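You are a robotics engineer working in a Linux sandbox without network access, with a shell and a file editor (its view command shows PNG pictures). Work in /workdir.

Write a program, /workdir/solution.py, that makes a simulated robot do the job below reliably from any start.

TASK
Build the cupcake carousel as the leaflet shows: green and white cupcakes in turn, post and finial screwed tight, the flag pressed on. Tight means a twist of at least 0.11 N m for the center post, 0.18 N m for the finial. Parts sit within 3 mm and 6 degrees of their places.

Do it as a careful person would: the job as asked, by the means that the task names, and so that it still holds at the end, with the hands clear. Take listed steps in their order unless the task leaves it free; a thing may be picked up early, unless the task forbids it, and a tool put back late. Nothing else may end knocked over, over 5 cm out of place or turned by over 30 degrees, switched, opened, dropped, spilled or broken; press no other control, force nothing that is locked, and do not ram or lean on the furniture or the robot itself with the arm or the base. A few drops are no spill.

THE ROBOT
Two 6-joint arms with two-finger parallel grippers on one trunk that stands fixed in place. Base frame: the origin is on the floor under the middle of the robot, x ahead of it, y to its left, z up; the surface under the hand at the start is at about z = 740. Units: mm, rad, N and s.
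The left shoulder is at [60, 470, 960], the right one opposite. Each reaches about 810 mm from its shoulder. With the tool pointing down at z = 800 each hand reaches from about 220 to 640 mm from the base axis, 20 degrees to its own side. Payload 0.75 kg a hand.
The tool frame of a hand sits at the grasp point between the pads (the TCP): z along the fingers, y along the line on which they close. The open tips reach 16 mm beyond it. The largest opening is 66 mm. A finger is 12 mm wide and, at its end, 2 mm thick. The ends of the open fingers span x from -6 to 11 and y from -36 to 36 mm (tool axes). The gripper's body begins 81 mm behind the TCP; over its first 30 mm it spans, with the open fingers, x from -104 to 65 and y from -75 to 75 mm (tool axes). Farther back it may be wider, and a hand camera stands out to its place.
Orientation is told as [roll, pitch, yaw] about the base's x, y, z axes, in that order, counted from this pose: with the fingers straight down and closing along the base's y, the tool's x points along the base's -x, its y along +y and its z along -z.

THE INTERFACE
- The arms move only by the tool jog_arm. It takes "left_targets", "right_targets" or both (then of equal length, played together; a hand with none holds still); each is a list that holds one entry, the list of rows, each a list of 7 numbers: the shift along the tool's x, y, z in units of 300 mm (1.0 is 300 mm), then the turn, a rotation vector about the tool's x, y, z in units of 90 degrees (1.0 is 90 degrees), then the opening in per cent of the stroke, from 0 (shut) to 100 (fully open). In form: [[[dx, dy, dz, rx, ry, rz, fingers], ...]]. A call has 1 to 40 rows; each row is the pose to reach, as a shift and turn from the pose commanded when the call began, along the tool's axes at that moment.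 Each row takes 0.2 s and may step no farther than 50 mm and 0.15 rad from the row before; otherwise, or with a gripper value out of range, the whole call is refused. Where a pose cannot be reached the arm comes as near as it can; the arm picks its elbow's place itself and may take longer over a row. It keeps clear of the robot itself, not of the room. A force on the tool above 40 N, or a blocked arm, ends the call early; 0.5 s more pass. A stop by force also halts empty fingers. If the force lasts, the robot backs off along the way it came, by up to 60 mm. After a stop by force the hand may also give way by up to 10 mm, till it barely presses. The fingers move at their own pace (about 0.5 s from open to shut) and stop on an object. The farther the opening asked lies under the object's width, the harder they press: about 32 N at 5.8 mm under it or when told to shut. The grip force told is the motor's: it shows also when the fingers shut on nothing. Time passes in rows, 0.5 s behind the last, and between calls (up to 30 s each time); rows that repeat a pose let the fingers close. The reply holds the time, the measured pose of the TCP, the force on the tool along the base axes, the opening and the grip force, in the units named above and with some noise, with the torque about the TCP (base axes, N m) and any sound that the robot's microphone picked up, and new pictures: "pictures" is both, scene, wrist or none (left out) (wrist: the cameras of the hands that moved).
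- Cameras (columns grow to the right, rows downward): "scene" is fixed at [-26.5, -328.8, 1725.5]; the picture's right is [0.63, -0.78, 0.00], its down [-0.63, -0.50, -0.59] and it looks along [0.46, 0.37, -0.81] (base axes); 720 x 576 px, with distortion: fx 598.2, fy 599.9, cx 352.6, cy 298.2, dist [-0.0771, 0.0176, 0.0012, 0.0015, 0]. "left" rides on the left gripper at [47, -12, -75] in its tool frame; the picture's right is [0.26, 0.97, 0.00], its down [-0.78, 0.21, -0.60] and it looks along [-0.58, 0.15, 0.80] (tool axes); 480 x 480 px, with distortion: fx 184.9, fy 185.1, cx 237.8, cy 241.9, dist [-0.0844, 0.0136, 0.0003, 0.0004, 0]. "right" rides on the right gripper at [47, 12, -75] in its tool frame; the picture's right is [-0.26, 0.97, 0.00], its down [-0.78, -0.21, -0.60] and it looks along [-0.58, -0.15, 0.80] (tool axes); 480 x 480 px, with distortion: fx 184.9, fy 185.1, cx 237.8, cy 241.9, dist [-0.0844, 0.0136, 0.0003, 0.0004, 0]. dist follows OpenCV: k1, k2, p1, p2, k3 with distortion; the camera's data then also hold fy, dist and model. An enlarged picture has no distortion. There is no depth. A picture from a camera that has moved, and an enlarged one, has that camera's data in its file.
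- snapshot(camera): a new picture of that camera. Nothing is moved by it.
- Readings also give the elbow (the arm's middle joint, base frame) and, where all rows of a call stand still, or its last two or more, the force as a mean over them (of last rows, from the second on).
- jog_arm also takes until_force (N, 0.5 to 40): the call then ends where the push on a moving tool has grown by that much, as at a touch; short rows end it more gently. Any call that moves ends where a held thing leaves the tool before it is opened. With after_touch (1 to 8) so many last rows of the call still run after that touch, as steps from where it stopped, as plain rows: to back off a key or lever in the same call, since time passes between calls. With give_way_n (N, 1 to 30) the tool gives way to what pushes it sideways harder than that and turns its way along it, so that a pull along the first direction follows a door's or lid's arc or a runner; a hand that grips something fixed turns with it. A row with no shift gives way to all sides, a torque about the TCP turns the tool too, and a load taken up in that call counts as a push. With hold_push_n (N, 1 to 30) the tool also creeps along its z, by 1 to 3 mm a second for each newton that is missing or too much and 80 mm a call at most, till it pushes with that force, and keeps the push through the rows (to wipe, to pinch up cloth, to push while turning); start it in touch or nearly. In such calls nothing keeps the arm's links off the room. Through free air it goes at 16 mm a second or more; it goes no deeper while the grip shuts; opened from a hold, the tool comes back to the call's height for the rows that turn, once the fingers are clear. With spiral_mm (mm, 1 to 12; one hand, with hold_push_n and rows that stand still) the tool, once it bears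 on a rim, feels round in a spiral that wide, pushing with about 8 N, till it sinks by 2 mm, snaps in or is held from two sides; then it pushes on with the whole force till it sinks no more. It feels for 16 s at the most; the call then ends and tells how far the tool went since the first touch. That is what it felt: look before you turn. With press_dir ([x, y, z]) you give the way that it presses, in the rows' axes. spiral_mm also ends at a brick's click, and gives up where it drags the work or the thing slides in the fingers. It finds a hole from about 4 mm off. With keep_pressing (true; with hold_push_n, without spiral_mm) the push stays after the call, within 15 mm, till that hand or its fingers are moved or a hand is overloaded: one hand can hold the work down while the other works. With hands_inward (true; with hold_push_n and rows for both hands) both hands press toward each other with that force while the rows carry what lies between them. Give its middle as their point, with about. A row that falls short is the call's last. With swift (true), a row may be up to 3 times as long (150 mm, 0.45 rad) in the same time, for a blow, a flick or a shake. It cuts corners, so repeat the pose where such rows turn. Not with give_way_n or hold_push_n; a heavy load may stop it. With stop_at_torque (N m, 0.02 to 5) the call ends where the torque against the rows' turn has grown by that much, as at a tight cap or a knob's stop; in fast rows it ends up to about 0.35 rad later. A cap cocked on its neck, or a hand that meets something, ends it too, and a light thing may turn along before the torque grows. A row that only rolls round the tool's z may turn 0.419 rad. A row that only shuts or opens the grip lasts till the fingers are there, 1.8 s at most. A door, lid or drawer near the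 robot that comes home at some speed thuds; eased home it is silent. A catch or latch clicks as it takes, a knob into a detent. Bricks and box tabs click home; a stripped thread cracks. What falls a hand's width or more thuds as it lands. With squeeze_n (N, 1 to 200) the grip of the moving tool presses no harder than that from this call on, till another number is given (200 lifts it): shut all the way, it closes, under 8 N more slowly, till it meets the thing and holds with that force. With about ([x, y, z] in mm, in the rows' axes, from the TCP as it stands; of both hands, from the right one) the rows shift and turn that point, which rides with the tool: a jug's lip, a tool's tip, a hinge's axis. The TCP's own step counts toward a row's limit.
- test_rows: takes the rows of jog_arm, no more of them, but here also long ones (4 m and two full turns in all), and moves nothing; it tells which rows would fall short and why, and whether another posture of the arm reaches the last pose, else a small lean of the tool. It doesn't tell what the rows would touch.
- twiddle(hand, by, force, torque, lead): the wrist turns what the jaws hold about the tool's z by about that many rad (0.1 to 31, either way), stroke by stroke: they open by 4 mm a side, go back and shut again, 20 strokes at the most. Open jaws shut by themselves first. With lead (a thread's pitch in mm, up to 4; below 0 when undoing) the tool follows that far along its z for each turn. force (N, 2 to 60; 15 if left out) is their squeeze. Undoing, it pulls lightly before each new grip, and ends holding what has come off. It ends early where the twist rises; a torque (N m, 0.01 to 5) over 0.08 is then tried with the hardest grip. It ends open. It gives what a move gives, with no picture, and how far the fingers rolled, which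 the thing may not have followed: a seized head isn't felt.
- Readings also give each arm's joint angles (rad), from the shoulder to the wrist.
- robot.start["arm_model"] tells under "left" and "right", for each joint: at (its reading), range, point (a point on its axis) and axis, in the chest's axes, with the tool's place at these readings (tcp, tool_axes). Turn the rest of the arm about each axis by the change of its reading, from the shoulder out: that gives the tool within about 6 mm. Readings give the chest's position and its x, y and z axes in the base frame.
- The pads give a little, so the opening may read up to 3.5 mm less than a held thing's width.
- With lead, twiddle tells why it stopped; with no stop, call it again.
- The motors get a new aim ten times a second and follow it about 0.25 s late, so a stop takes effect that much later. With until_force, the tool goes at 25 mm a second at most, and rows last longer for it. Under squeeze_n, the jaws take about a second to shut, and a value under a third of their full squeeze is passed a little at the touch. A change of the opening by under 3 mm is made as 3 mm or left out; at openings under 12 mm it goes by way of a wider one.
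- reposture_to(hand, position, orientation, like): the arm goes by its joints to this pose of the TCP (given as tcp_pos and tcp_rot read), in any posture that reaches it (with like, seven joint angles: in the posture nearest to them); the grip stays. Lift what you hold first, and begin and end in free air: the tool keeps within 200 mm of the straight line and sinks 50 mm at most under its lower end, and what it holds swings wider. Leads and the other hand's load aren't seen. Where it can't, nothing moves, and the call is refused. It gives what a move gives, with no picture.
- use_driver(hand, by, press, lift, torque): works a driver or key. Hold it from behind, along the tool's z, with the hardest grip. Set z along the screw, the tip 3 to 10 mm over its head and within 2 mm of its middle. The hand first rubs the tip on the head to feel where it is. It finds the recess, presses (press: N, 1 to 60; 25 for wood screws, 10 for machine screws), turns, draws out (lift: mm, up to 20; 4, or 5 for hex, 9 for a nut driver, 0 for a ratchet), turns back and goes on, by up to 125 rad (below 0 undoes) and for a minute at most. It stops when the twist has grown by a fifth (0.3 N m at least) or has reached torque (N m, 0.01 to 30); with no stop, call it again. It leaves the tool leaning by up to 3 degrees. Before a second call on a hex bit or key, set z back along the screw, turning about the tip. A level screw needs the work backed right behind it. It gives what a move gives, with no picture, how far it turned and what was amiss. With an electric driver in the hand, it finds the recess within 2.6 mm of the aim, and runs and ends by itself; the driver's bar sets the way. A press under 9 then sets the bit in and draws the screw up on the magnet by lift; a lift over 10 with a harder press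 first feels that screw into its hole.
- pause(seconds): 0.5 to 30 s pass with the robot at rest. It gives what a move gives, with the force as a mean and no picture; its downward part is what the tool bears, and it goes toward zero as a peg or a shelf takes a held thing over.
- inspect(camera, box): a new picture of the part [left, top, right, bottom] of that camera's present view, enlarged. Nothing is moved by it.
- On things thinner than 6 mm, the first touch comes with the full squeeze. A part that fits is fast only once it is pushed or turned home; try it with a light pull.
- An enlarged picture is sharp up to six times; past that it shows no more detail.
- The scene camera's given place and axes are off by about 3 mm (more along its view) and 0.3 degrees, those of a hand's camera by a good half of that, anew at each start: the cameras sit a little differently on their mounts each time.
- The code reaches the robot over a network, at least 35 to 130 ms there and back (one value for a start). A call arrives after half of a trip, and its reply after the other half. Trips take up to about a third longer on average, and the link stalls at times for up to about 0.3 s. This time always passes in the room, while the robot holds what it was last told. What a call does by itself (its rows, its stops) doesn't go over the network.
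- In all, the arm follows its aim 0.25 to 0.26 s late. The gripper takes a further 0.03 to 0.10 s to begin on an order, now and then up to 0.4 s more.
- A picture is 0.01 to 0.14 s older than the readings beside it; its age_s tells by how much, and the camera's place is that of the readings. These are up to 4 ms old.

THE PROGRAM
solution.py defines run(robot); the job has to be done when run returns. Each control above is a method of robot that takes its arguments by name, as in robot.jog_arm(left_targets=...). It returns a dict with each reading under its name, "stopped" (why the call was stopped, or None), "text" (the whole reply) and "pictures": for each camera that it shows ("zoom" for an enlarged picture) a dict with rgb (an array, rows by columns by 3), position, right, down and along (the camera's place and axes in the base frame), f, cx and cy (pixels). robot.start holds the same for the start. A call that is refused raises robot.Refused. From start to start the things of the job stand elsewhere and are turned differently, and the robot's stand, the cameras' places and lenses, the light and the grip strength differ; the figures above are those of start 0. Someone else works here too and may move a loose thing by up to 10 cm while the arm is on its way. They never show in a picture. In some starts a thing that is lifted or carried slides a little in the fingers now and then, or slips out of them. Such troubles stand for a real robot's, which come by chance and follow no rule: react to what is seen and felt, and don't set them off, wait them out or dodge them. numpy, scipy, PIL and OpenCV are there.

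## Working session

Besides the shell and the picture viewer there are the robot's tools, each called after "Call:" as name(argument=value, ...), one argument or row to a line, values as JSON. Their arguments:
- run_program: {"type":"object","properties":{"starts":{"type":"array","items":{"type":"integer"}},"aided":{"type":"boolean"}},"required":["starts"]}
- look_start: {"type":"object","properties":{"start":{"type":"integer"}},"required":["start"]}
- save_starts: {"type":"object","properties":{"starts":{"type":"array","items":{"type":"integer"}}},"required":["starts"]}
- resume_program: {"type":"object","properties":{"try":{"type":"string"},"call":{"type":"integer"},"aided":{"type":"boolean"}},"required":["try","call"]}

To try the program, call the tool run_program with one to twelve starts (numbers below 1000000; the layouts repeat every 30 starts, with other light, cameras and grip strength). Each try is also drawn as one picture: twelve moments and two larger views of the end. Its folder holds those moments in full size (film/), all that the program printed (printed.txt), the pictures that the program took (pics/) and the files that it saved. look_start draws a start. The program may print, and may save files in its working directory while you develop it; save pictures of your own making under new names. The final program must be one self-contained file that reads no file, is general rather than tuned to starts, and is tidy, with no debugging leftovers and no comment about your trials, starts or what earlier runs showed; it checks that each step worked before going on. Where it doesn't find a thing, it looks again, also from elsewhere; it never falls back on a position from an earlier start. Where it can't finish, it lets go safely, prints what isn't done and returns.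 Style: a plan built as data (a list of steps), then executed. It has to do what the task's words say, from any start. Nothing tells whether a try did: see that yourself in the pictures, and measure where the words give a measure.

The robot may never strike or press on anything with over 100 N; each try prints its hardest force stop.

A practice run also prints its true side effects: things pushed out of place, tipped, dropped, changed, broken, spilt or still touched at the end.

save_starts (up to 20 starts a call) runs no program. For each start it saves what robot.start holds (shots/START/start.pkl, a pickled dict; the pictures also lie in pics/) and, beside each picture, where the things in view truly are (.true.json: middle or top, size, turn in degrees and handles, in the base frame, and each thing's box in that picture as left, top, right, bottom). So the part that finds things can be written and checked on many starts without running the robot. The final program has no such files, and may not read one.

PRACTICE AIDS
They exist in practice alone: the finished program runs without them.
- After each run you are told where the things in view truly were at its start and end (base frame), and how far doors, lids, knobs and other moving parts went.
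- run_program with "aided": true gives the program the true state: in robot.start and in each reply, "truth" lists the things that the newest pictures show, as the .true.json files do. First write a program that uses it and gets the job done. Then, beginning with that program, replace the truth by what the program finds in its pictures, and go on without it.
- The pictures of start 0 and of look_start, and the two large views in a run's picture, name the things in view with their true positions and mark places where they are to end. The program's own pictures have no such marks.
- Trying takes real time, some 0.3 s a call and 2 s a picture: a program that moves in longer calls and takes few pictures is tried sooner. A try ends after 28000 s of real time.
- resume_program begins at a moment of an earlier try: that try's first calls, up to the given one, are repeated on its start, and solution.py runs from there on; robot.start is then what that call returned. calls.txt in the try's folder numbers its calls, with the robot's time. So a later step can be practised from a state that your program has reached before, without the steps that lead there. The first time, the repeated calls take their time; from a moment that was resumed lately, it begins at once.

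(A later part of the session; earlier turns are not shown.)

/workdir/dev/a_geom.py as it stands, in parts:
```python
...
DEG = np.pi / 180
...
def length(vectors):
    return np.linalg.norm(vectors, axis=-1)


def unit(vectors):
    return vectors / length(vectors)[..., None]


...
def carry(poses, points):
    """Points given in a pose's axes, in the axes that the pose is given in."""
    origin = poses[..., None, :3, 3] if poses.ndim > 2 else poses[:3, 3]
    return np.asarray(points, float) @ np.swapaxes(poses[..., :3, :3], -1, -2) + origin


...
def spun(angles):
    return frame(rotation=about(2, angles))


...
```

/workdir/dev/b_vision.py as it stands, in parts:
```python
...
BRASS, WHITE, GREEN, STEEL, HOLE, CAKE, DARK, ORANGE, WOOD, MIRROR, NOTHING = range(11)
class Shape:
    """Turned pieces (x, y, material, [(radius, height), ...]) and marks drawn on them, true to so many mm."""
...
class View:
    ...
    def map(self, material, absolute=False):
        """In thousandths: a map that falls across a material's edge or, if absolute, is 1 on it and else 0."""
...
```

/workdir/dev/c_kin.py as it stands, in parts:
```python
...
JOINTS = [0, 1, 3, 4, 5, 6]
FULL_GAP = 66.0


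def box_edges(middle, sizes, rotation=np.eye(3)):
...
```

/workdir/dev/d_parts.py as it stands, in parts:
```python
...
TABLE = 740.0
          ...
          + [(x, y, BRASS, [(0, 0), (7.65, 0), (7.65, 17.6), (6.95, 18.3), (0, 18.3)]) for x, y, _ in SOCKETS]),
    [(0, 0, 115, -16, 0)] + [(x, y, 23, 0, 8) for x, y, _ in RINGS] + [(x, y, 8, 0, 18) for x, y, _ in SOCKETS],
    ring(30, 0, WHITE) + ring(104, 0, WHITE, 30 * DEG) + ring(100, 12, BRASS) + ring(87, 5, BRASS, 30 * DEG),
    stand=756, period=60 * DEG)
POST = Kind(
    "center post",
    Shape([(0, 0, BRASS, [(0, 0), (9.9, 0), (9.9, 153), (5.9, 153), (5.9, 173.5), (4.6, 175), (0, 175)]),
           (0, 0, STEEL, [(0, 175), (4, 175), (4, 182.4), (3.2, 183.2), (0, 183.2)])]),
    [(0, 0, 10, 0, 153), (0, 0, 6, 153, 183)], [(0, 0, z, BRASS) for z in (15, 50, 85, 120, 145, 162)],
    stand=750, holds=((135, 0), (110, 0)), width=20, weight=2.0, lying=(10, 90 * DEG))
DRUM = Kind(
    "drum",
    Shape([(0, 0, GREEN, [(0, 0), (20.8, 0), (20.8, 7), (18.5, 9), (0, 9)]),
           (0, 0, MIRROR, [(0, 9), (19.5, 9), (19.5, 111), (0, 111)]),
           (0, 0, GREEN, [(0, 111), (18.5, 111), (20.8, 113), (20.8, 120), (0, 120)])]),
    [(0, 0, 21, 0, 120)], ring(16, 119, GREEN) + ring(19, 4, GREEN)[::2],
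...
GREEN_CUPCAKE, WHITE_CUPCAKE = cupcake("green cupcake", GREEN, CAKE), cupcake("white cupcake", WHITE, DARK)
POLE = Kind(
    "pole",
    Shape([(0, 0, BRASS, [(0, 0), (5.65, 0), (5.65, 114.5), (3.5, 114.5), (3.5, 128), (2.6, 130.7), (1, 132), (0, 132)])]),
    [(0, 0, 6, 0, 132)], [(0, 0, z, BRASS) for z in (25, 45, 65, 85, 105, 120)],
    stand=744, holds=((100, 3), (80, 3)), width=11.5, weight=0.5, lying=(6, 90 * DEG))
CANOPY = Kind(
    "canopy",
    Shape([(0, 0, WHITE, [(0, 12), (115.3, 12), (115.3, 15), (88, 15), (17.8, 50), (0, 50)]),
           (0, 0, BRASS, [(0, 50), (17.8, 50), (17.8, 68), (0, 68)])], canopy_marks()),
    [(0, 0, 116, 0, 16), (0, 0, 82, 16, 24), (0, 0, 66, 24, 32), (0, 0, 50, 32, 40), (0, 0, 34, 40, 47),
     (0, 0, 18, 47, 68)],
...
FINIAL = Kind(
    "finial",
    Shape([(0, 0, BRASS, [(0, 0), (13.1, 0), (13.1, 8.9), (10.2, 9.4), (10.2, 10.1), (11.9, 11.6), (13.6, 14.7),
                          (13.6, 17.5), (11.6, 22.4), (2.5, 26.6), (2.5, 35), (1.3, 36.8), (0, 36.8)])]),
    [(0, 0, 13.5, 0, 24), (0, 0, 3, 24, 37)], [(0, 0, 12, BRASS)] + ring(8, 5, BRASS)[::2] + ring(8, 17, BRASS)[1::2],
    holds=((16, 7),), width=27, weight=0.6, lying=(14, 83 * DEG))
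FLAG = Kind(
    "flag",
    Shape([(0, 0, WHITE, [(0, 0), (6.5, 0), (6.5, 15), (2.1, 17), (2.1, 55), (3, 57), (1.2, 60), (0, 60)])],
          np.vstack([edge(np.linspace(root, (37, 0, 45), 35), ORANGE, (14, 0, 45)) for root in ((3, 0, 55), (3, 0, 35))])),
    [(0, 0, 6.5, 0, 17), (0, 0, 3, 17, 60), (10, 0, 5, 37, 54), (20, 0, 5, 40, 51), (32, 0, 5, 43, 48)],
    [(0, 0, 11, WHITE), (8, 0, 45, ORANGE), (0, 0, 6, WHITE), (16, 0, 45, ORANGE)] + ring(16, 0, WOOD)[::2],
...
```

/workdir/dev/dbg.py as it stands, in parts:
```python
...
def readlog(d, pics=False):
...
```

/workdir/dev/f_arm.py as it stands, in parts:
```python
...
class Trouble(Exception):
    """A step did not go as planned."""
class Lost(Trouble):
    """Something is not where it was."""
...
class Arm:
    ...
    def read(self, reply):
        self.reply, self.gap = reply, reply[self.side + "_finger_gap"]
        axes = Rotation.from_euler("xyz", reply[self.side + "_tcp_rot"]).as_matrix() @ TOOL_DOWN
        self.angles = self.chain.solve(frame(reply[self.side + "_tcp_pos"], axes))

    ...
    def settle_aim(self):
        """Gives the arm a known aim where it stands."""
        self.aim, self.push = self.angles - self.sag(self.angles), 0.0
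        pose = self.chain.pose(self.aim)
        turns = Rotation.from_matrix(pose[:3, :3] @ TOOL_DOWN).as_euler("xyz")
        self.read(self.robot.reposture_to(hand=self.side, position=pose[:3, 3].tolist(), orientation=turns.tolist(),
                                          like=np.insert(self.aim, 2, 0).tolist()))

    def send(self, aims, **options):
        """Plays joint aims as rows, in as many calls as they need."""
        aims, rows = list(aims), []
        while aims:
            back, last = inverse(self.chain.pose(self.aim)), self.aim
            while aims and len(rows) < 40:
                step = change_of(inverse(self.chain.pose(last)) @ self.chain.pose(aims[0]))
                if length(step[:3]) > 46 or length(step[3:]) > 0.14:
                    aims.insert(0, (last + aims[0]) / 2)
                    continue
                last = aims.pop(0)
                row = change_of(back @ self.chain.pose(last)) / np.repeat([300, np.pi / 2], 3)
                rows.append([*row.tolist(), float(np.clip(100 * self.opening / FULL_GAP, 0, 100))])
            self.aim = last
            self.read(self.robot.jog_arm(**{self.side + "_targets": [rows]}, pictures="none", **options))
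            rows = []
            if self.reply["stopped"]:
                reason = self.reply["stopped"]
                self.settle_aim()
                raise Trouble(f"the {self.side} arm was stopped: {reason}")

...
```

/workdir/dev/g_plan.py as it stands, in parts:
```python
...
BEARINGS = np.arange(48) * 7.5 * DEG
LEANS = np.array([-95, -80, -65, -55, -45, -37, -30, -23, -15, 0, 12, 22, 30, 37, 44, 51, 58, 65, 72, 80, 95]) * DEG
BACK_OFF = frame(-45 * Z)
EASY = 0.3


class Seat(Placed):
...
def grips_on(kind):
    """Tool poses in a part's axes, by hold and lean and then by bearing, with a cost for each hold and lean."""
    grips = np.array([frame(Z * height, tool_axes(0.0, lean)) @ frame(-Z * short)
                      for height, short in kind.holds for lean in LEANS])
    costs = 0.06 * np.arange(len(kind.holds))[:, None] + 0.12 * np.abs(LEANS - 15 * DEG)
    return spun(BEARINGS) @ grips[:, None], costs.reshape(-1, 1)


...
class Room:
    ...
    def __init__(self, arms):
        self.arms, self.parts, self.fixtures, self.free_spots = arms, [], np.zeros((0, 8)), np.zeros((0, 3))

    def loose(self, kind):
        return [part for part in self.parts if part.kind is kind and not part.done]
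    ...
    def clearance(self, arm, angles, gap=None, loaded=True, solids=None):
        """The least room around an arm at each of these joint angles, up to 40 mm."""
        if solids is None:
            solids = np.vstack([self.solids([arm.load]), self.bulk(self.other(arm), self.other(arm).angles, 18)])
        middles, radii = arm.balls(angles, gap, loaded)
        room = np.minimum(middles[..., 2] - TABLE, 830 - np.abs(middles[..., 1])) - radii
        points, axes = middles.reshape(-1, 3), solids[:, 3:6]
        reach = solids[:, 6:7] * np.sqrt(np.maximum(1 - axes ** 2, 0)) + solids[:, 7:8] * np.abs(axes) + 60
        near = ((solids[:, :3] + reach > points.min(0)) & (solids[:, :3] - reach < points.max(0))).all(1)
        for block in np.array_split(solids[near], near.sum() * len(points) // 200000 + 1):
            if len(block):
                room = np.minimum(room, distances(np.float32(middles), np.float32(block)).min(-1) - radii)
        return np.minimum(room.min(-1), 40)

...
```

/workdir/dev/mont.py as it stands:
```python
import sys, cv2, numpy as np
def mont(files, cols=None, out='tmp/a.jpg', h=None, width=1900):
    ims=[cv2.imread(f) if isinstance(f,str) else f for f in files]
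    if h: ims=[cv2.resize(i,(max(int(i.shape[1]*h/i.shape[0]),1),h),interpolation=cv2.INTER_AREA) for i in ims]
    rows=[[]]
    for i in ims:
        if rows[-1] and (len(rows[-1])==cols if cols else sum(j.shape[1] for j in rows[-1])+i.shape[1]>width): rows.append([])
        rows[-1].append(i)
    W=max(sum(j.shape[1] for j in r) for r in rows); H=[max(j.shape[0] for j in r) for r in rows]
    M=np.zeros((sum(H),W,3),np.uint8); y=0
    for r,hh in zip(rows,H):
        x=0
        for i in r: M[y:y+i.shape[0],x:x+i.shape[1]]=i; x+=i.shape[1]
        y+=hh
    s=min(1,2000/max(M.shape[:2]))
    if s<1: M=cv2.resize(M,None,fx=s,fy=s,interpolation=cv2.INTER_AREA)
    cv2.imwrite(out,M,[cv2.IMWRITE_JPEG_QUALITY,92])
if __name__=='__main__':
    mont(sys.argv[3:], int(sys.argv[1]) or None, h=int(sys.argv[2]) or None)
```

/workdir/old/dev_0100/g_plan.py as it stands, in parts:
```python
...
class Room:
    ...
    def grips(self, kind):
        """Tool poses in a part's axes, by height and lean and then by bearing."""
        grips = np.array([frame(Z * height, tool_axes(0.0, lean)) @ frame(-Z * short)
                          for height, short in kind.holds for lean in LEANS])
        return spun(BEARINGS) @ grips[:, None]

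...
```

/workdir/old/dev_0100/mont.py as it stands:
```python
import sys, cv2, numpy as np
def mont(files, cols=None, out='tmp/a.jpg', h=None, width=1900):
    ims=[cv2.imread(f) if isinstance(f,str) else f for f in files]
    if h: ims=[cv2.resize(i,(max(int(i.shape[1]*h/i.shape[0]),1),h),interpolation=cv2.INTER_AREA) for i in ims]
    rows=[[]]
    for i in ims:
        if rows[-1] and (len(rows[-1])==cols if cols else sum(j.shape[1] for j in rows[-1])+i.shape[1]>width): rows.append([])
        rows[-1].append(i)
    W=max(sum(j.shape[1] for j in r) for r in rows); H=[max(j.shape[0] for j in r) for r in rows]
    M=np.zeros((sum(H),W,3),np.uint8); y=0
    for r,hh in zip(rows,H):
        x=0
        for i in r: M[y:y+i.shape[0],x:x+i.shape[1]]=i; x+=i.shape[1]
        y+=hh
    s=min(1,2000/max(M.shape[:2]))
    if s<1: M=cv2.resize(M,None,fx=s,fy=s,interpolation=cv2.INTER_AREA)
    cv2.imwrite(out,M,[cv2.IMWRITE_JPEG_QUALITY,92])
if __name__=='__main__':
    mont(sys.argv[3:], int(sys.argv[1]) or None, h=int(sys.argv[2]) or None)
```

View /workdir/tmp/a.jpg

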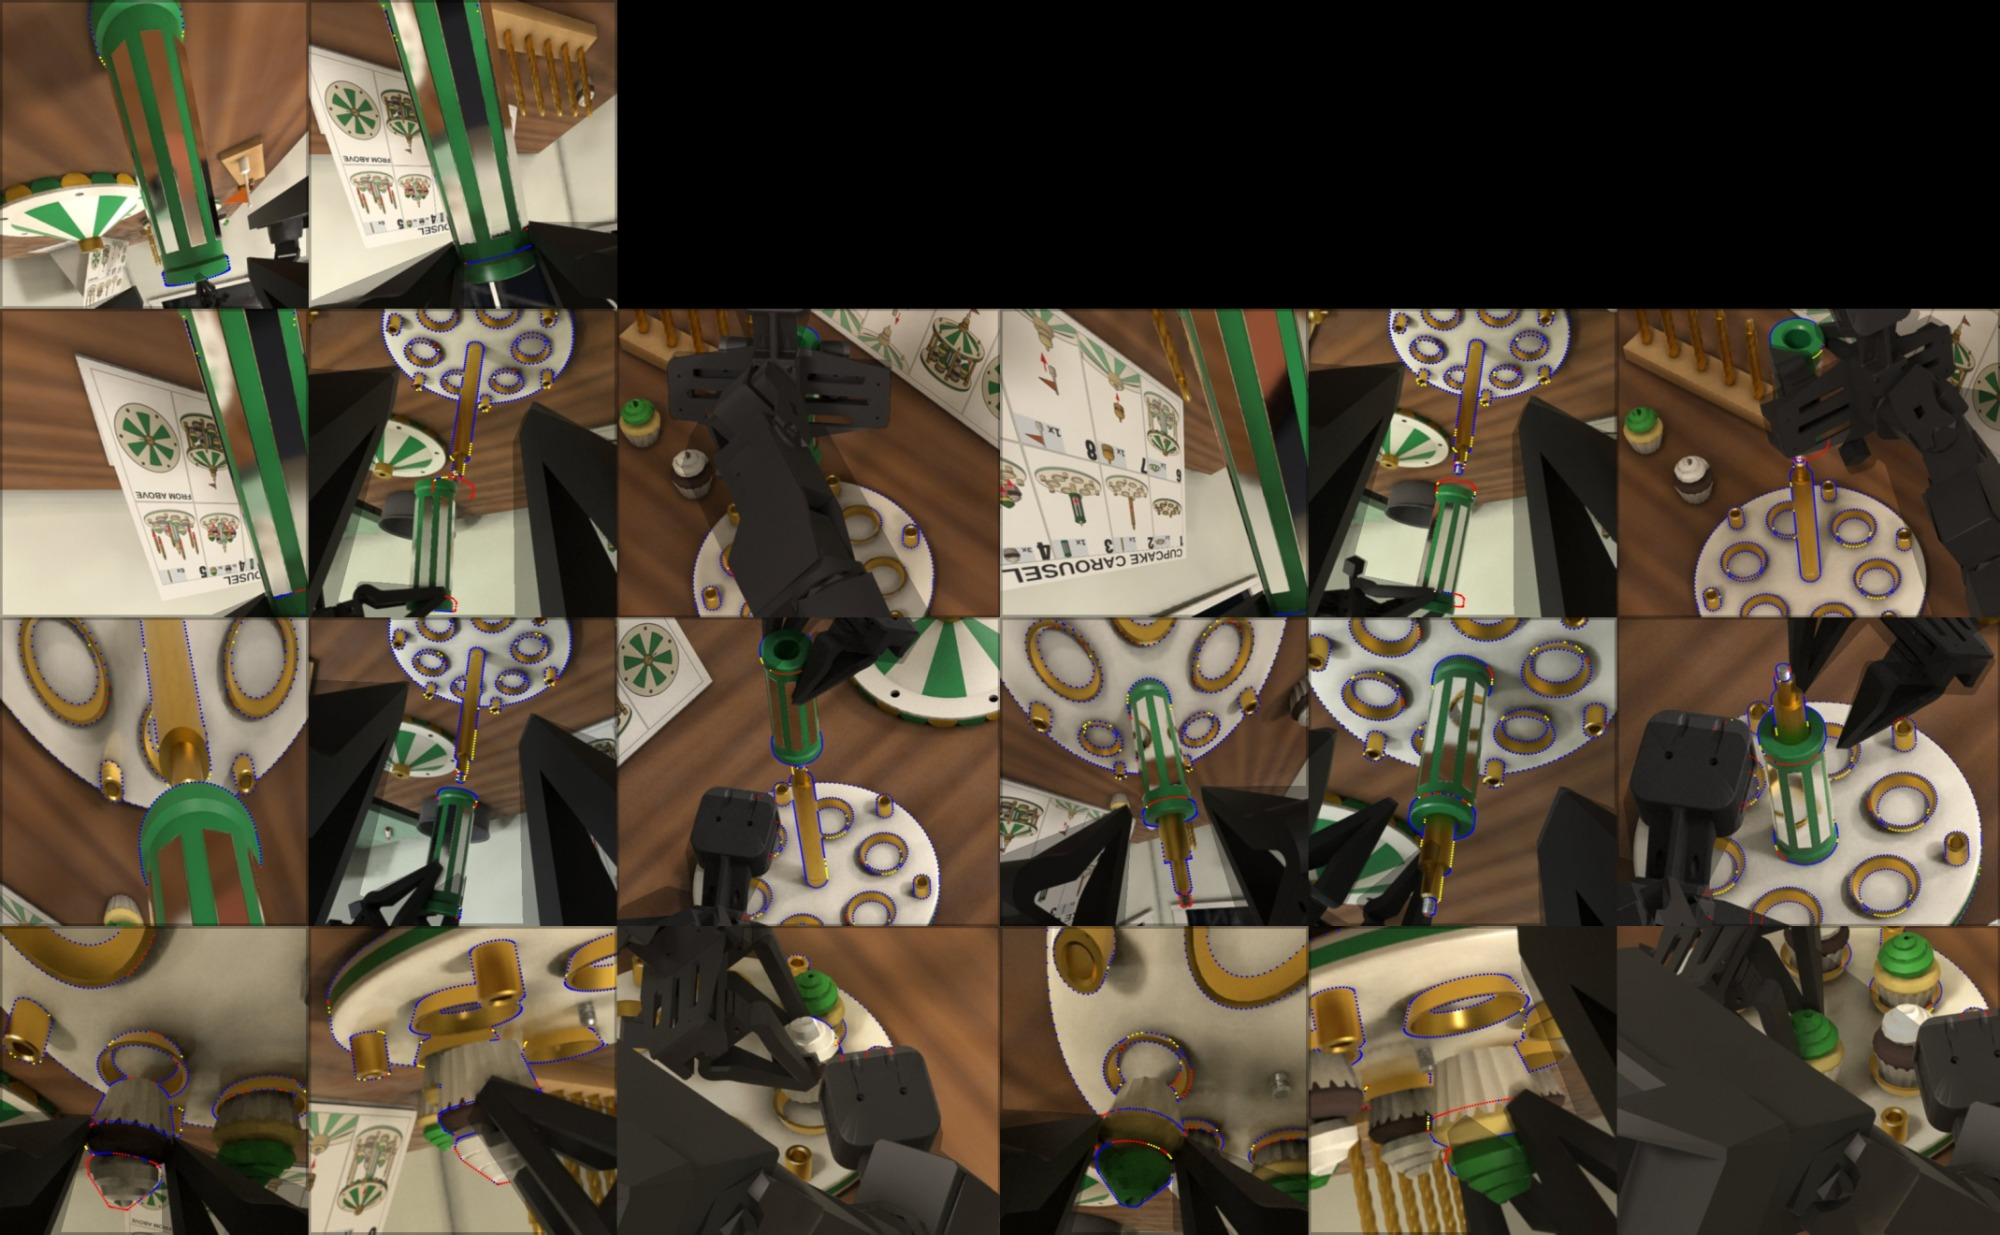

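```bash
cd /workdir && cat dev/a_geom.py | sed -n 1,103p | grep -v '^$' | head -90; cat dev/fake.py dev/mock.py; cat > tmp/t1.py <<'E'
import sys,re; sys.path.insert(0,'dev')
from dbg import *
for s in (0,13):
    L=readlog(f'runs/010_start{s}'); last=None; o=[]
    for e in L:
        for t in e['rep'].get('truth') or []:
            if t['name']=='center post':
                k=(t['centre'][2],t.get('yaw_deg',t.get('turn')))
                if last is None: print(t)
                if k!=last: o.append((e['n'],*k)); last=k
    print(o)
print([ (t['name'],t['size']) for t in L[0]['rep']['truth']])
E
python3 tmp/t1.py
```

```text
import contextlib
import functools
import itertools
from dataclasses import dataclass
import cv2
import numpy as np
from scipy.spatial.transform import Rotation
# ---------------------------------------------------------------- geometry (mm and rad; poses are 4 x 4)
X, Y, Z = np.eye(3)
DEG = np.pi / 180
TOOL_DOWN = np.diag([-1.0, 1.0, -1.0])
def length(vectors):
    return np.linalg.norm(vectors, axis=-1)
def unit(vectors):
    return vectors / length(vectors)[..., None]
def turn(vector):
    return cv2.Rodrigues(np.asarray(vector, float))[0]
def about(axis, angles):
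    """Rotations about the x, y or z axis (0, 1 or 2)."""
    i, j = (axis + 1) % 3, (axis + 2) % 3
    rotations = np.zeros(np.shape(angles) + (3, 3))
    rotations[..., axis, axis] = 1
    rotations[..., i, i] = rotations[..., j, j] = np.cos(angles)
    rotations[..., j, i], rotations[..., i, j] = np.sin(angles), -np.sin(angles)
    return rotations
def frame(position=(0, 0, 0), rotation=np.eye(3)):
    pose = np.zeros(np.broadcast_shapes(np.shape(position)[:-1], rotation.shape[:-2]) + (4, 4))
    pose[..., :3, :3], pose[..., :3, 3], pose[..., 3, 3] = rotation, position, 1
    return pose
def inverse(pose):
    return frame(-pose[:3, :3].T @ pose[:3, 3], pose[:3, :3].T)
def carry(poses, points):
    """Points given in a pose's axes, in the axes that the pose is given in."""
    origin = poses[..., None, :3, 3] if poses.ndim > 2 else poses[:3, 3]
    return np.asarray(points, float) @ np.swapaxes(poses[..., :3, :3], -1, -2) + origin
def nudge(change):
    """The pose made of a shift (first three numbers) and a turn (last three)."""
    return frame(change[:3], turn(change[3:]))
def change_of(pose):
    return np.r_[pose[:3, 3], Rotation.from_matrix(pose[:3, :3]).as_rotvec()]
def raised(pose, height):
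    return frame(np.multiply.outer(height, Z)) @ pose
def spun(angles):
    return frame(rotation=about(2, angles))
def heading(vectors):
    return np.arctan2(vectors[..., 1], vectors[..., 0])
def level(angles):
    return about(2, angles)[..., 0]
def wrap(angle, period=2 * np.pi):
    return (angle + period / 2) % period - period / 2
def slant(pose):
    """The angle between a part's axis and the vertical."""
    return np.arccos(np.clip(pose[2, 2], -1, 1))
def swing(start, end):
    """The shortest rotation that takes one direction into another."""
    axis = np.cross(start, end)
    return turn(axis / max(length(axis), 1e-12) * np.arctan2(length(axis), start @ end))
def tool_axes(bearing, lean):
    """Fingers pointing down and leaning towards a bearing; they close along a level line."""
    return about(2, bearing) @ about(1, -lean) @ TOOL_DOWN
def blend(start, end, count):
    """Evenly spaced poses after start, up to end."""
    change = change_of(inverse(start) @ end)
    return np.array([start @ nudge(change * share) for share in np.arange(1, count + 1) / count])
# a kinematic stand-in for the robot, to catch slips of the pen before a real run
import pickle, numpy as np
def make(g,s):
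    start=pickle.load(open(f'/workdir/shots/{s}/start.pkl','rb'))
    class Fake:
        class Refused(Exception): pass
        def __init__(f):
            f.start=start; f.r={k:v for k,v in start.items() if k not in('pictures','arm_model')}; f.r['stopped']=None; f.r['text']=''
            f.T={h:g['frame'](start[h+'_tcp_pos'],g['Rotation'].from_euler('xyz',start[h+'_tcp_rot']).as_matrix()@g['TOOL_DOWN']) for h in('left','right')}
            f.m={h:g['inverse'](f.T[h])@g['told_pose'](start['pictures'][h]) for h in f.T}; f.arm={}; f.P=dict(f.T); f.calls=0; f.pics=0; f.width={}
        def upd(f,h):
            if h not in f.arm: f.arm[h]=g['Arm'](f,h)
            a=f.arm[h]; q=a.chain.solve(f.T[h]); q2=q+a.sag(q+a.sag(q)); 
            old=a.chain.solve(f.P[h]); q2=np.clip(old,q2-g['FRICTION'],q2+g['FRICTION']); P=f.P[h]=a.chain.pose(q2)
            f.r[h+'_tcp_pos']=P[:3,3].tolist(); f.r[h+'_tcp_rot']=g['Rotation'].from_matrix(P[:3,:3]@g['TOOL_DOWN']).as_euler('xyz').tolist(); f.calls+=1
            return dict(f.r)
        def reposture_to(f,hand,position,orientation,like=None):
            f.T[hand]=g['frame'](position,g['Rotation'].from_euler('xyz',orientation).as_matrix()@g['TOOL_DOWN']); return f.upd(hand)
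        def jog_arm(f,pictures=None,**kw):
            for h in f.T:
                if h+'_targets' in kw:
                    rows=np.array(kw[h+'_targets'][0]); assert len(rows)<=40 and np.isfinite(rows).all()
                    f.T[h]=f.T[h]@g['nudge'](rows[-1,:6]*np.repeat([300,np.pi/2],3)); f.r[h+'_finger_gap']=rows[-1,6]*.66 or f.width[h]; f.r['time_s']+=.2*len(rows)+.6; r=f.upd(h)
            return r
        def pause(f,seconds): f.r['time_s']+=seconds; return dict(f.r)
        def pic(f,c):
            p=dict(start['pictures'][c]); f.pics+=1
            if c in f.T: T=f.P[c]@f.m[c]; p.update(position=T[:3,3],right=T[:3,0],down=T[:3,1],along=T[:3,2])
            return p
        def snapshot(f,camera): return dict(pictures={camera:f.pic(camera)})
        def inspect(f,camera,box): return dict(pictures={'zoom':f.pic(camera)})
    return Fake()
# runs the planner and the motion code on a known layout, with looking switched off
import sys,os,json,glob,pickle,time; sys.path[:0]=['/workdir','/workdir/dev']
import numpy as np
os.makedirs('/workdir/tmp/w%d'%os.getpid(),exist_ok=True); os.chdir('/workdir/tmp/w%d'%os.getpid())
import solution as S, fake
g=S.__dict__; globals().update({k:v for k,v in g.items() if not k.startswith('__')})
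def layout(s):
    decks=pickle.load(open('/workdir/tmp/decks.pkl','rb')); T={}
    for k,p in ((0,(450,153)),(11,(444,100)),(19,(495,0)),(10,(495,160))): decks[k]=frame([*p,756],about(2,30*DEG))
    for c in('scene','left','right'):
        for t in json.load(open(f'/workdir/shots/{s}/pics/000_{c}.true.json'))['things']: T[t['name'],tuple(t['centre'])]=t
    K={'center post':POST,'mirror drum':DRUM,'twisted pole':POLE,'striped canopy':CANOPY,'finial':FINIAL,'mini cupcake':GREEN_CUPCAKE}; parts=[]; n=0
    for t in T.values():
        k=K.get(t['name'])
        if k is None: continue
        if k is GREEN_CUPCAKE: n+=1; k=(GREEN_CUPCAKE,WHITE_CUPCAKE)[n%2]
        P=frame([*t['centre'][:2],k.stand],about(2,t['yaw']*DEG))
        if k is FINIAL: P=frame([*t['centre'][:2],t['centre'][2]-754],about(2,t['yaw']*DEG))@resting_poses(k,True)[9]
        parts.append(Part(k,P))
        if k is POST: parts.append(Part(FLAG,P@frame([140,0,0],about(2,np.pi/2))))
    return decks[s],parts
def patch(s):
    deck,parts=layout(s); E=S.Eyes
    def calibrate(e):
        for a in e.arms: e.room.go(a,a.parking)
        b=e.base=Part(BASE,deck); far=heading(deck[:3,3]-e.arms[0].chain.shoulder)-heading(deck[:3,0]); b.ride_on(None,deck@spun(far-wrap(far,BASE.period))); b.done=True
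        e.room.parts=[b]+parts; e.note_fixtures(); return []
    E.calibrate=calibrate; E.survey=lambda e,v=():None; E.check_part=lambda e,a,p:.9; E.check_grip=lambda e,a:.9; E.check_seat=lambda e,a,p,st:(.9,.9)
    if not hasattr(S.Hands,'_so'):
        S.Hands._so=S.Hands.shut_on
        def shut(h,arm,part,sq): R.width[arm.side]=part.kind.width-1.5; return S.Hands._so(h,arm,part,sq)
        S.Hands.shut_on=shut
for s in map(int,sys.argv[1:]):
    patch(s); R=fake.make(g,s); t0=time.time(); S.note('START',s); S.run(R); print(s,'cpu %.0f sim %.0f calls %d'%(time.time()-t0,R.r['time_s'],R.calls),os.getcwd(),flush=True)
{'name': 'center post', 'centre': [284.0, -45.0, 842.0], 'size': [20.0, 20.0, 183.0], 'yaw': -75.0, 'tilt': 0, 'foot_top_z': [750.0, 933.0]}
[(0, 842.0, None), (69, 874.0, None), (71, 876.0, None), (72, 875.0, None), (77, 867.0, None), (78, 866.0, None), (79, 865.0, None), (80, 864.0, None), (81, 867.0, None), (82, 857.0, None), (99, 856.0, None), (123, 855.0, None), (134, 854.0, None), (156, 853.0, None), (167, 852.0, None)]
{'name': 'center post', 'centre': [285.0, -189.0, 842.0], 'size': [20.0, 20.0, 183.0], 'yaw': -75.0, 'tilt': 0, 'foot_top_z': [750.0, 933.0]}
[(0, 842.0, None), (68, 873.0, None), (70, 875.0, None), (71, 877.0, None), (76, 867.0, None), (78, 866.0, None), (80, 857.0, None), (104, 856.0, None), (127, 855.0, None), (147, 854.0, None), (167, 853.0, None), (190, 852.0, None)]
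[('mirror drum', [41.0, 39.0, 120.0]), ('mini cupcake', [42.0, 40.0, 53.0]), ('mini cupcake', [42.0, 40.0, 53.0]), ('mini cupcake', [42.0, 40.0, 53.0]), ('mini cupcake', [42.0, 40.0, 53.0]), ('mini cupcake', [42.0, 40.0, 53.0]), ('mini cupcake', [42.0, 40.0, 53.0]), ('twisted pole', [12.0, 12.0, 132.0]), ('twisted pole', [12.0, 12.0, 132.0]), ('twisted pole', [12.0, 12.0, 132.0]), ('twisted pole', [12.0, 12.0, 132.0]), ('twisted pole', [12.0, 12.0, 132.0]), ('twisted pole', [12.0, 12.0, 132.0]), ('striped canopy', [230.0, 230.0, 68.0]), ('center post', [20.0, 20.0, 183.0]), ('finial', [28.0, 28.0, 37.0])]
```

```bash
cd /workdir && cat > tmp/t1.py <<'E'
import sys,re; sys.path.insert(0,'dev')
from dbg import *
for s in (0,13,3,11):
    L=readlog(f'runs/010_start{s}'); last=None; o=[]
    for e in L:
        for t in e['rep'].get('truth') or []:
            if t['name']=='center post' and e['n']>80:
                k=(int(t['yaw']),t['tilt'])
                if k!=last: o.append('%d:%d/%d'%(e['n'],*k)); last=k
    print(s,*o)
    last=None; o=[]
    for e in L:
        for t in e['rep'].get('truth') or []:
            if t['name']=='finial':
                k=(*map(int,t['centre']),int(t['yaw']),t['tilt'])
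                if k!=last: o.append('%d:%s'%(e['n'],k)); last=k
    print('   ',*o[:14])
print(set(t['name'] for e in L for t in e['rep'].get('truth') or []))
E
python3 tmp/t1.py
```

```text
0 81:-75/0 82:-74/0 99:-163/0 100:108/0 110:19/0 111:-71/0 123:-160/0 124:110/0 133:21/0 134:-69/0 143:-70/0 144:-159/0 145:111/0 156:21/0 157:-69/0 166:-159/0 167:111/0 175:110/0 176:20/0 177:-61/0 186:-63/0 187:-64/0 197:-65/0 215:-66/0 226:-67/0
    0:(291, 9, 754, 171, 83)
13 81:-23/0 103:-99/0 104:-174/0 105:-175/0 116:111/0 117:47/0 126:-29/0 127:-104/0 136:-177/0 137:110/0 146:109/0 147:34/0 148:-40/0 149:-41/0 157:-115/0 158:171/0 167:98/0 168:25/0 177:-50/0 178:-125/0 190:161/0 191:89/0 199:13/0 200:-29/0 212:-37/0
    0:(275, -233, 764, -31, 86) 67:(279, -228, 764, 40, 83) 68:(279, -230, 764, 40, 83)
3 81:-101/0 83:-100/0 96:-101/0 97:170/0 98:81/0 107:-9/0 108:-99/0 117:171/0 118:81/0 129:-9/0 130:-99/0 138:171/0 139:81/0 147:-9/0 148:-99/0 156:171/0 157:81/0 165:-9/0 166:-83/0
    0:(277, -250, 753, 178, 121) 69:(280, -278, 754, -108, 83)
11 81:-96/0 100:174/0 101:84/0 110:-7/0 111:-98/0 121:172/0 122:81/0 131:-10/0 132:-100/0 141:169/0 142:80/0 152:-10/0 153:-100/0 154:-101/0 162:169/0 163:80/0 164:79/0 172:-11/0 173:-79/0
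    0:(408, -201, 754, 120, 83) 219:(408, -201, 754, 121, 83) 221:(407, -200, 754, 121, 84) 222:(407, -199, 754, 124, 86) 223:(417, -207, 754, 134, 87) 224:(407, -199, 754, -8, 87) 225:(406, -198, 754, -23, 87)
{'striped canopy', 'center post', 'twisted pole', 'mini cupcake', 'mirror drum', 'finial'}
```

```bash
cd /workdir && mkdir -p old/v6 && cp dev/*.py old/v6/ && python3 - <<'E'
import re
def sub(f,a,b,n=1):
    s=open(f).read(); assert s.count(a)>=1,(f,a); assert n!=1 or s.count(a)==1,(f,a,s.count(a)); open(f,'w').write(s.replace(a,b))
f='dev/d_parts.py'
sub(f,'stand=756, period','stand=760, period')
sub(f,'[(0, 0, 115, -16, 0)]','[(0, 0, 115, -20, 0)]')
sub(f,'''    Shape([(0, 0, BRASS, [(0, 0), (5.65, 0), (5.65, 114.5), (3.5, 114.5), (3.5, 128), (2.6, 130.7), (1, 132), (0, 132)])]),''',
'''    Shape([(0, 0, BRASS, [(0, 0), (1, 0), (2.6, 1.3), (3.5, 4), (3.5, 16), (5.65, 16), (5.65, 116), (3.5, 116),
                          (3.5, 128), (2.6, 130.7), (1, 132), (0, 132)])]),''')
open(f,'a').write('STOCK = {CANOPY: 1, DRUM: 1, POST: 1, POLE: 6, GREEN_CUPCAKE: 3, WHITE_CUPCAKE: 3, FLAG: 1, FINIAL: 1}\n')
f='dev/f_arm.py'
sub(f,'''            if self.reply["stopped"]:
                reason = self.reply["stopped"]
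                self.settle_aim()
                raise Trouble(f"the {self.side} arm was stopped: {reason}")''',
'''            reason, short = self.reply["stopped"], "out of reach" in self.reply["text"]
            if reason or short:
                self.settle_aim()
                raise Lost(f"the {self.side} arm was stopped: {reason}") if reason else Trouble("a pose was out of reach")''')
f='dev/g_plan.py'
sub(f,'''EASY = 0.3
''','''EASY = 0.3
LEDGE = np.array([182, 837])  # x and z of the front edge of the robot's own platform
''')
sub(f,'''    costs = 0.06 * np.arange(len(kind.holds))[:, None] + 0.12 * np.abs(LEANS - 15 * DEG)
    return spun(BEARINGS) @ grips[:, None], costs.reshape(-1, 1)''',
'''    costs = (0.06 * np.arange(len(kind.holds))[:, None] + 0.12 * np.abs(LEANS - 15 * DEG)).ravel()
    foot_in_sight = (unit(-carry(grips, EYE[None])[:, 0]) * (grips[:, :3, :3] @ GAZE)).sum(1) > np.cos(48 * DEG)
    return spun(BEARINGS) @ grips[:, None], (costs + 0.2 * ~foot_in_sight)[:, None]''')
sub(f,'''self.free_spots = arms, [], np.zeros((0, 8)), np.zeros((0, 3))
''','''self.free_spots = arms, [], np.zeros((0, 8)), np.zeros((0, 3))
        self.wall = 700.0  # the y up to which there is room on the left
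''')
sub(f,'''        room = np.minimum(middles[..., 2] - TABLE, 830 - np.abs(middles[..., 1])) - radii
''','''        beyond = middles[..., ::2] - LEDGE
        ledge = length(np.maximum(beyond, 0)) + np.minimum(beyond.max(-1), 0)
        room = np.min([middles[..., 2] - TABLE, self.wall - middles[..., 1], 830 + middles[..., 1], ledge], 0) - radii
''')
f='dev/c_kin.py'
sub(f,'''FULL_GAP = 66.0
''','''FULL_GAP = 66.0
EYE, GAZE = np.array([47.0, 0, -75]), np.array([-0.59, 0, 0.81])  # a hand's camera, roughly, in the tool's axes
''')
E
cat build.sh; cat tmp/cal.py | head -40
```

```text
#!/bin/bash
# usage: build.sh [dev pieces...]
cd /workdir; cat dev/[a-w]_*.py > solution.py; for f in "$@"; do cat dev/$f.py >> solution.py; done; python3 -m py_compile solution.py && wc -l solution.py
import sys; sys.path.insert(0,'dev')
from dbg import *
globals().update(load())
def logged(d):
    L=readlog(d,True); r=Still(L); arms=[Arm(r,'left'),Arm(r,'right')]; cams={'scene':Camera(r,'scene'),'left':arms[0].camera,'right':arms[1].camera}
    V=[];T={}
    for e in L[1:]:
        for t in e['rep'].get('truth') or []: T[t['name'],tuple(t['centre'])]=t
        if 'left_tcp_pos' in e['rep']:
            for a in arms: a.read(e['rep'])
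        if e['name'] in('snapshot','inspect'):
            p=rgb(list(e['rep']['pictures'].values())[0]); r.snapshot=lambda camera:dict(pictures={camera:p})
            V.append(cams[e['kw']['camera']].shoot(arms))
    return arms,cams,V,list(T.values())
def take_tint(camera, views, base):
    points=carry(base.pose,[r*p+[0,0,-16] for r in (135,165) for p in level(np.arange(36)*10*DEG)])
    c=np.vstack([v.sample(v.rgb,px[v.sees(px)]) for v in views for px in [v.project(points)] if v.sees(px).any()])
    camera.tint=np.median((c+1)/(c[:,1:2]+1),0)/[1.37,1,.745]
    for v in views: v.maps.clear()
def acquire(view,base):
    o=Outline(view,BASE.shape,inverse(view.pose)@base.pose)
    if len(o.points)<60: return 0
    right,down=o.best_slide(0.17*view.focal[0])/view.focal
    mid=unit(carry(inverse(view.pose),base.pose[:3,3])); 
    view.change[3:]=change_of(frame(rotation=swing(unit(mid/mid[2]+[right,down,0]),mid)))[3:]
    return agreement(fit([view],[base],[view.freedom(8,0.06)],(10,6,3))[:,0])
def calibrate(arms,cams,V):
    base=find(V[:1],BASE,1,[],((330,-250),(700,350)))[0][1]
    sc=[v for v in V if v.camera is cams['scene']]
    take_tint(cams['scene'],sc,base)
    fit(sc,[base],[base.freedom(8)],(4,2)); base.keep_change()
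    good=list(sc); out=[]
    for a in arms:
        own=[v for v in V if v.camera is a.camera]
        ag=np.array([acquire(v,base) for v in own]); out.append(ag)
        ok=[v for v,g in zip(own,ag) if g>0.55*ag.max()]; take_tint(a.camera,ok,base); good+=ok
        for v in own:
            if v not in ok: v.change[:]=0
    U=[base.freedom(8,spin=.03),(cams['scene'].errors,[3,3,5,.005,.005,.005])]
    for a in arms: U+=[(a.errors,[.02]*5+[.05,3,3,2,.004,.004,.004]),(a.camera.errors,[1.8,1.8,2.5,.003,.003,.003])]
```

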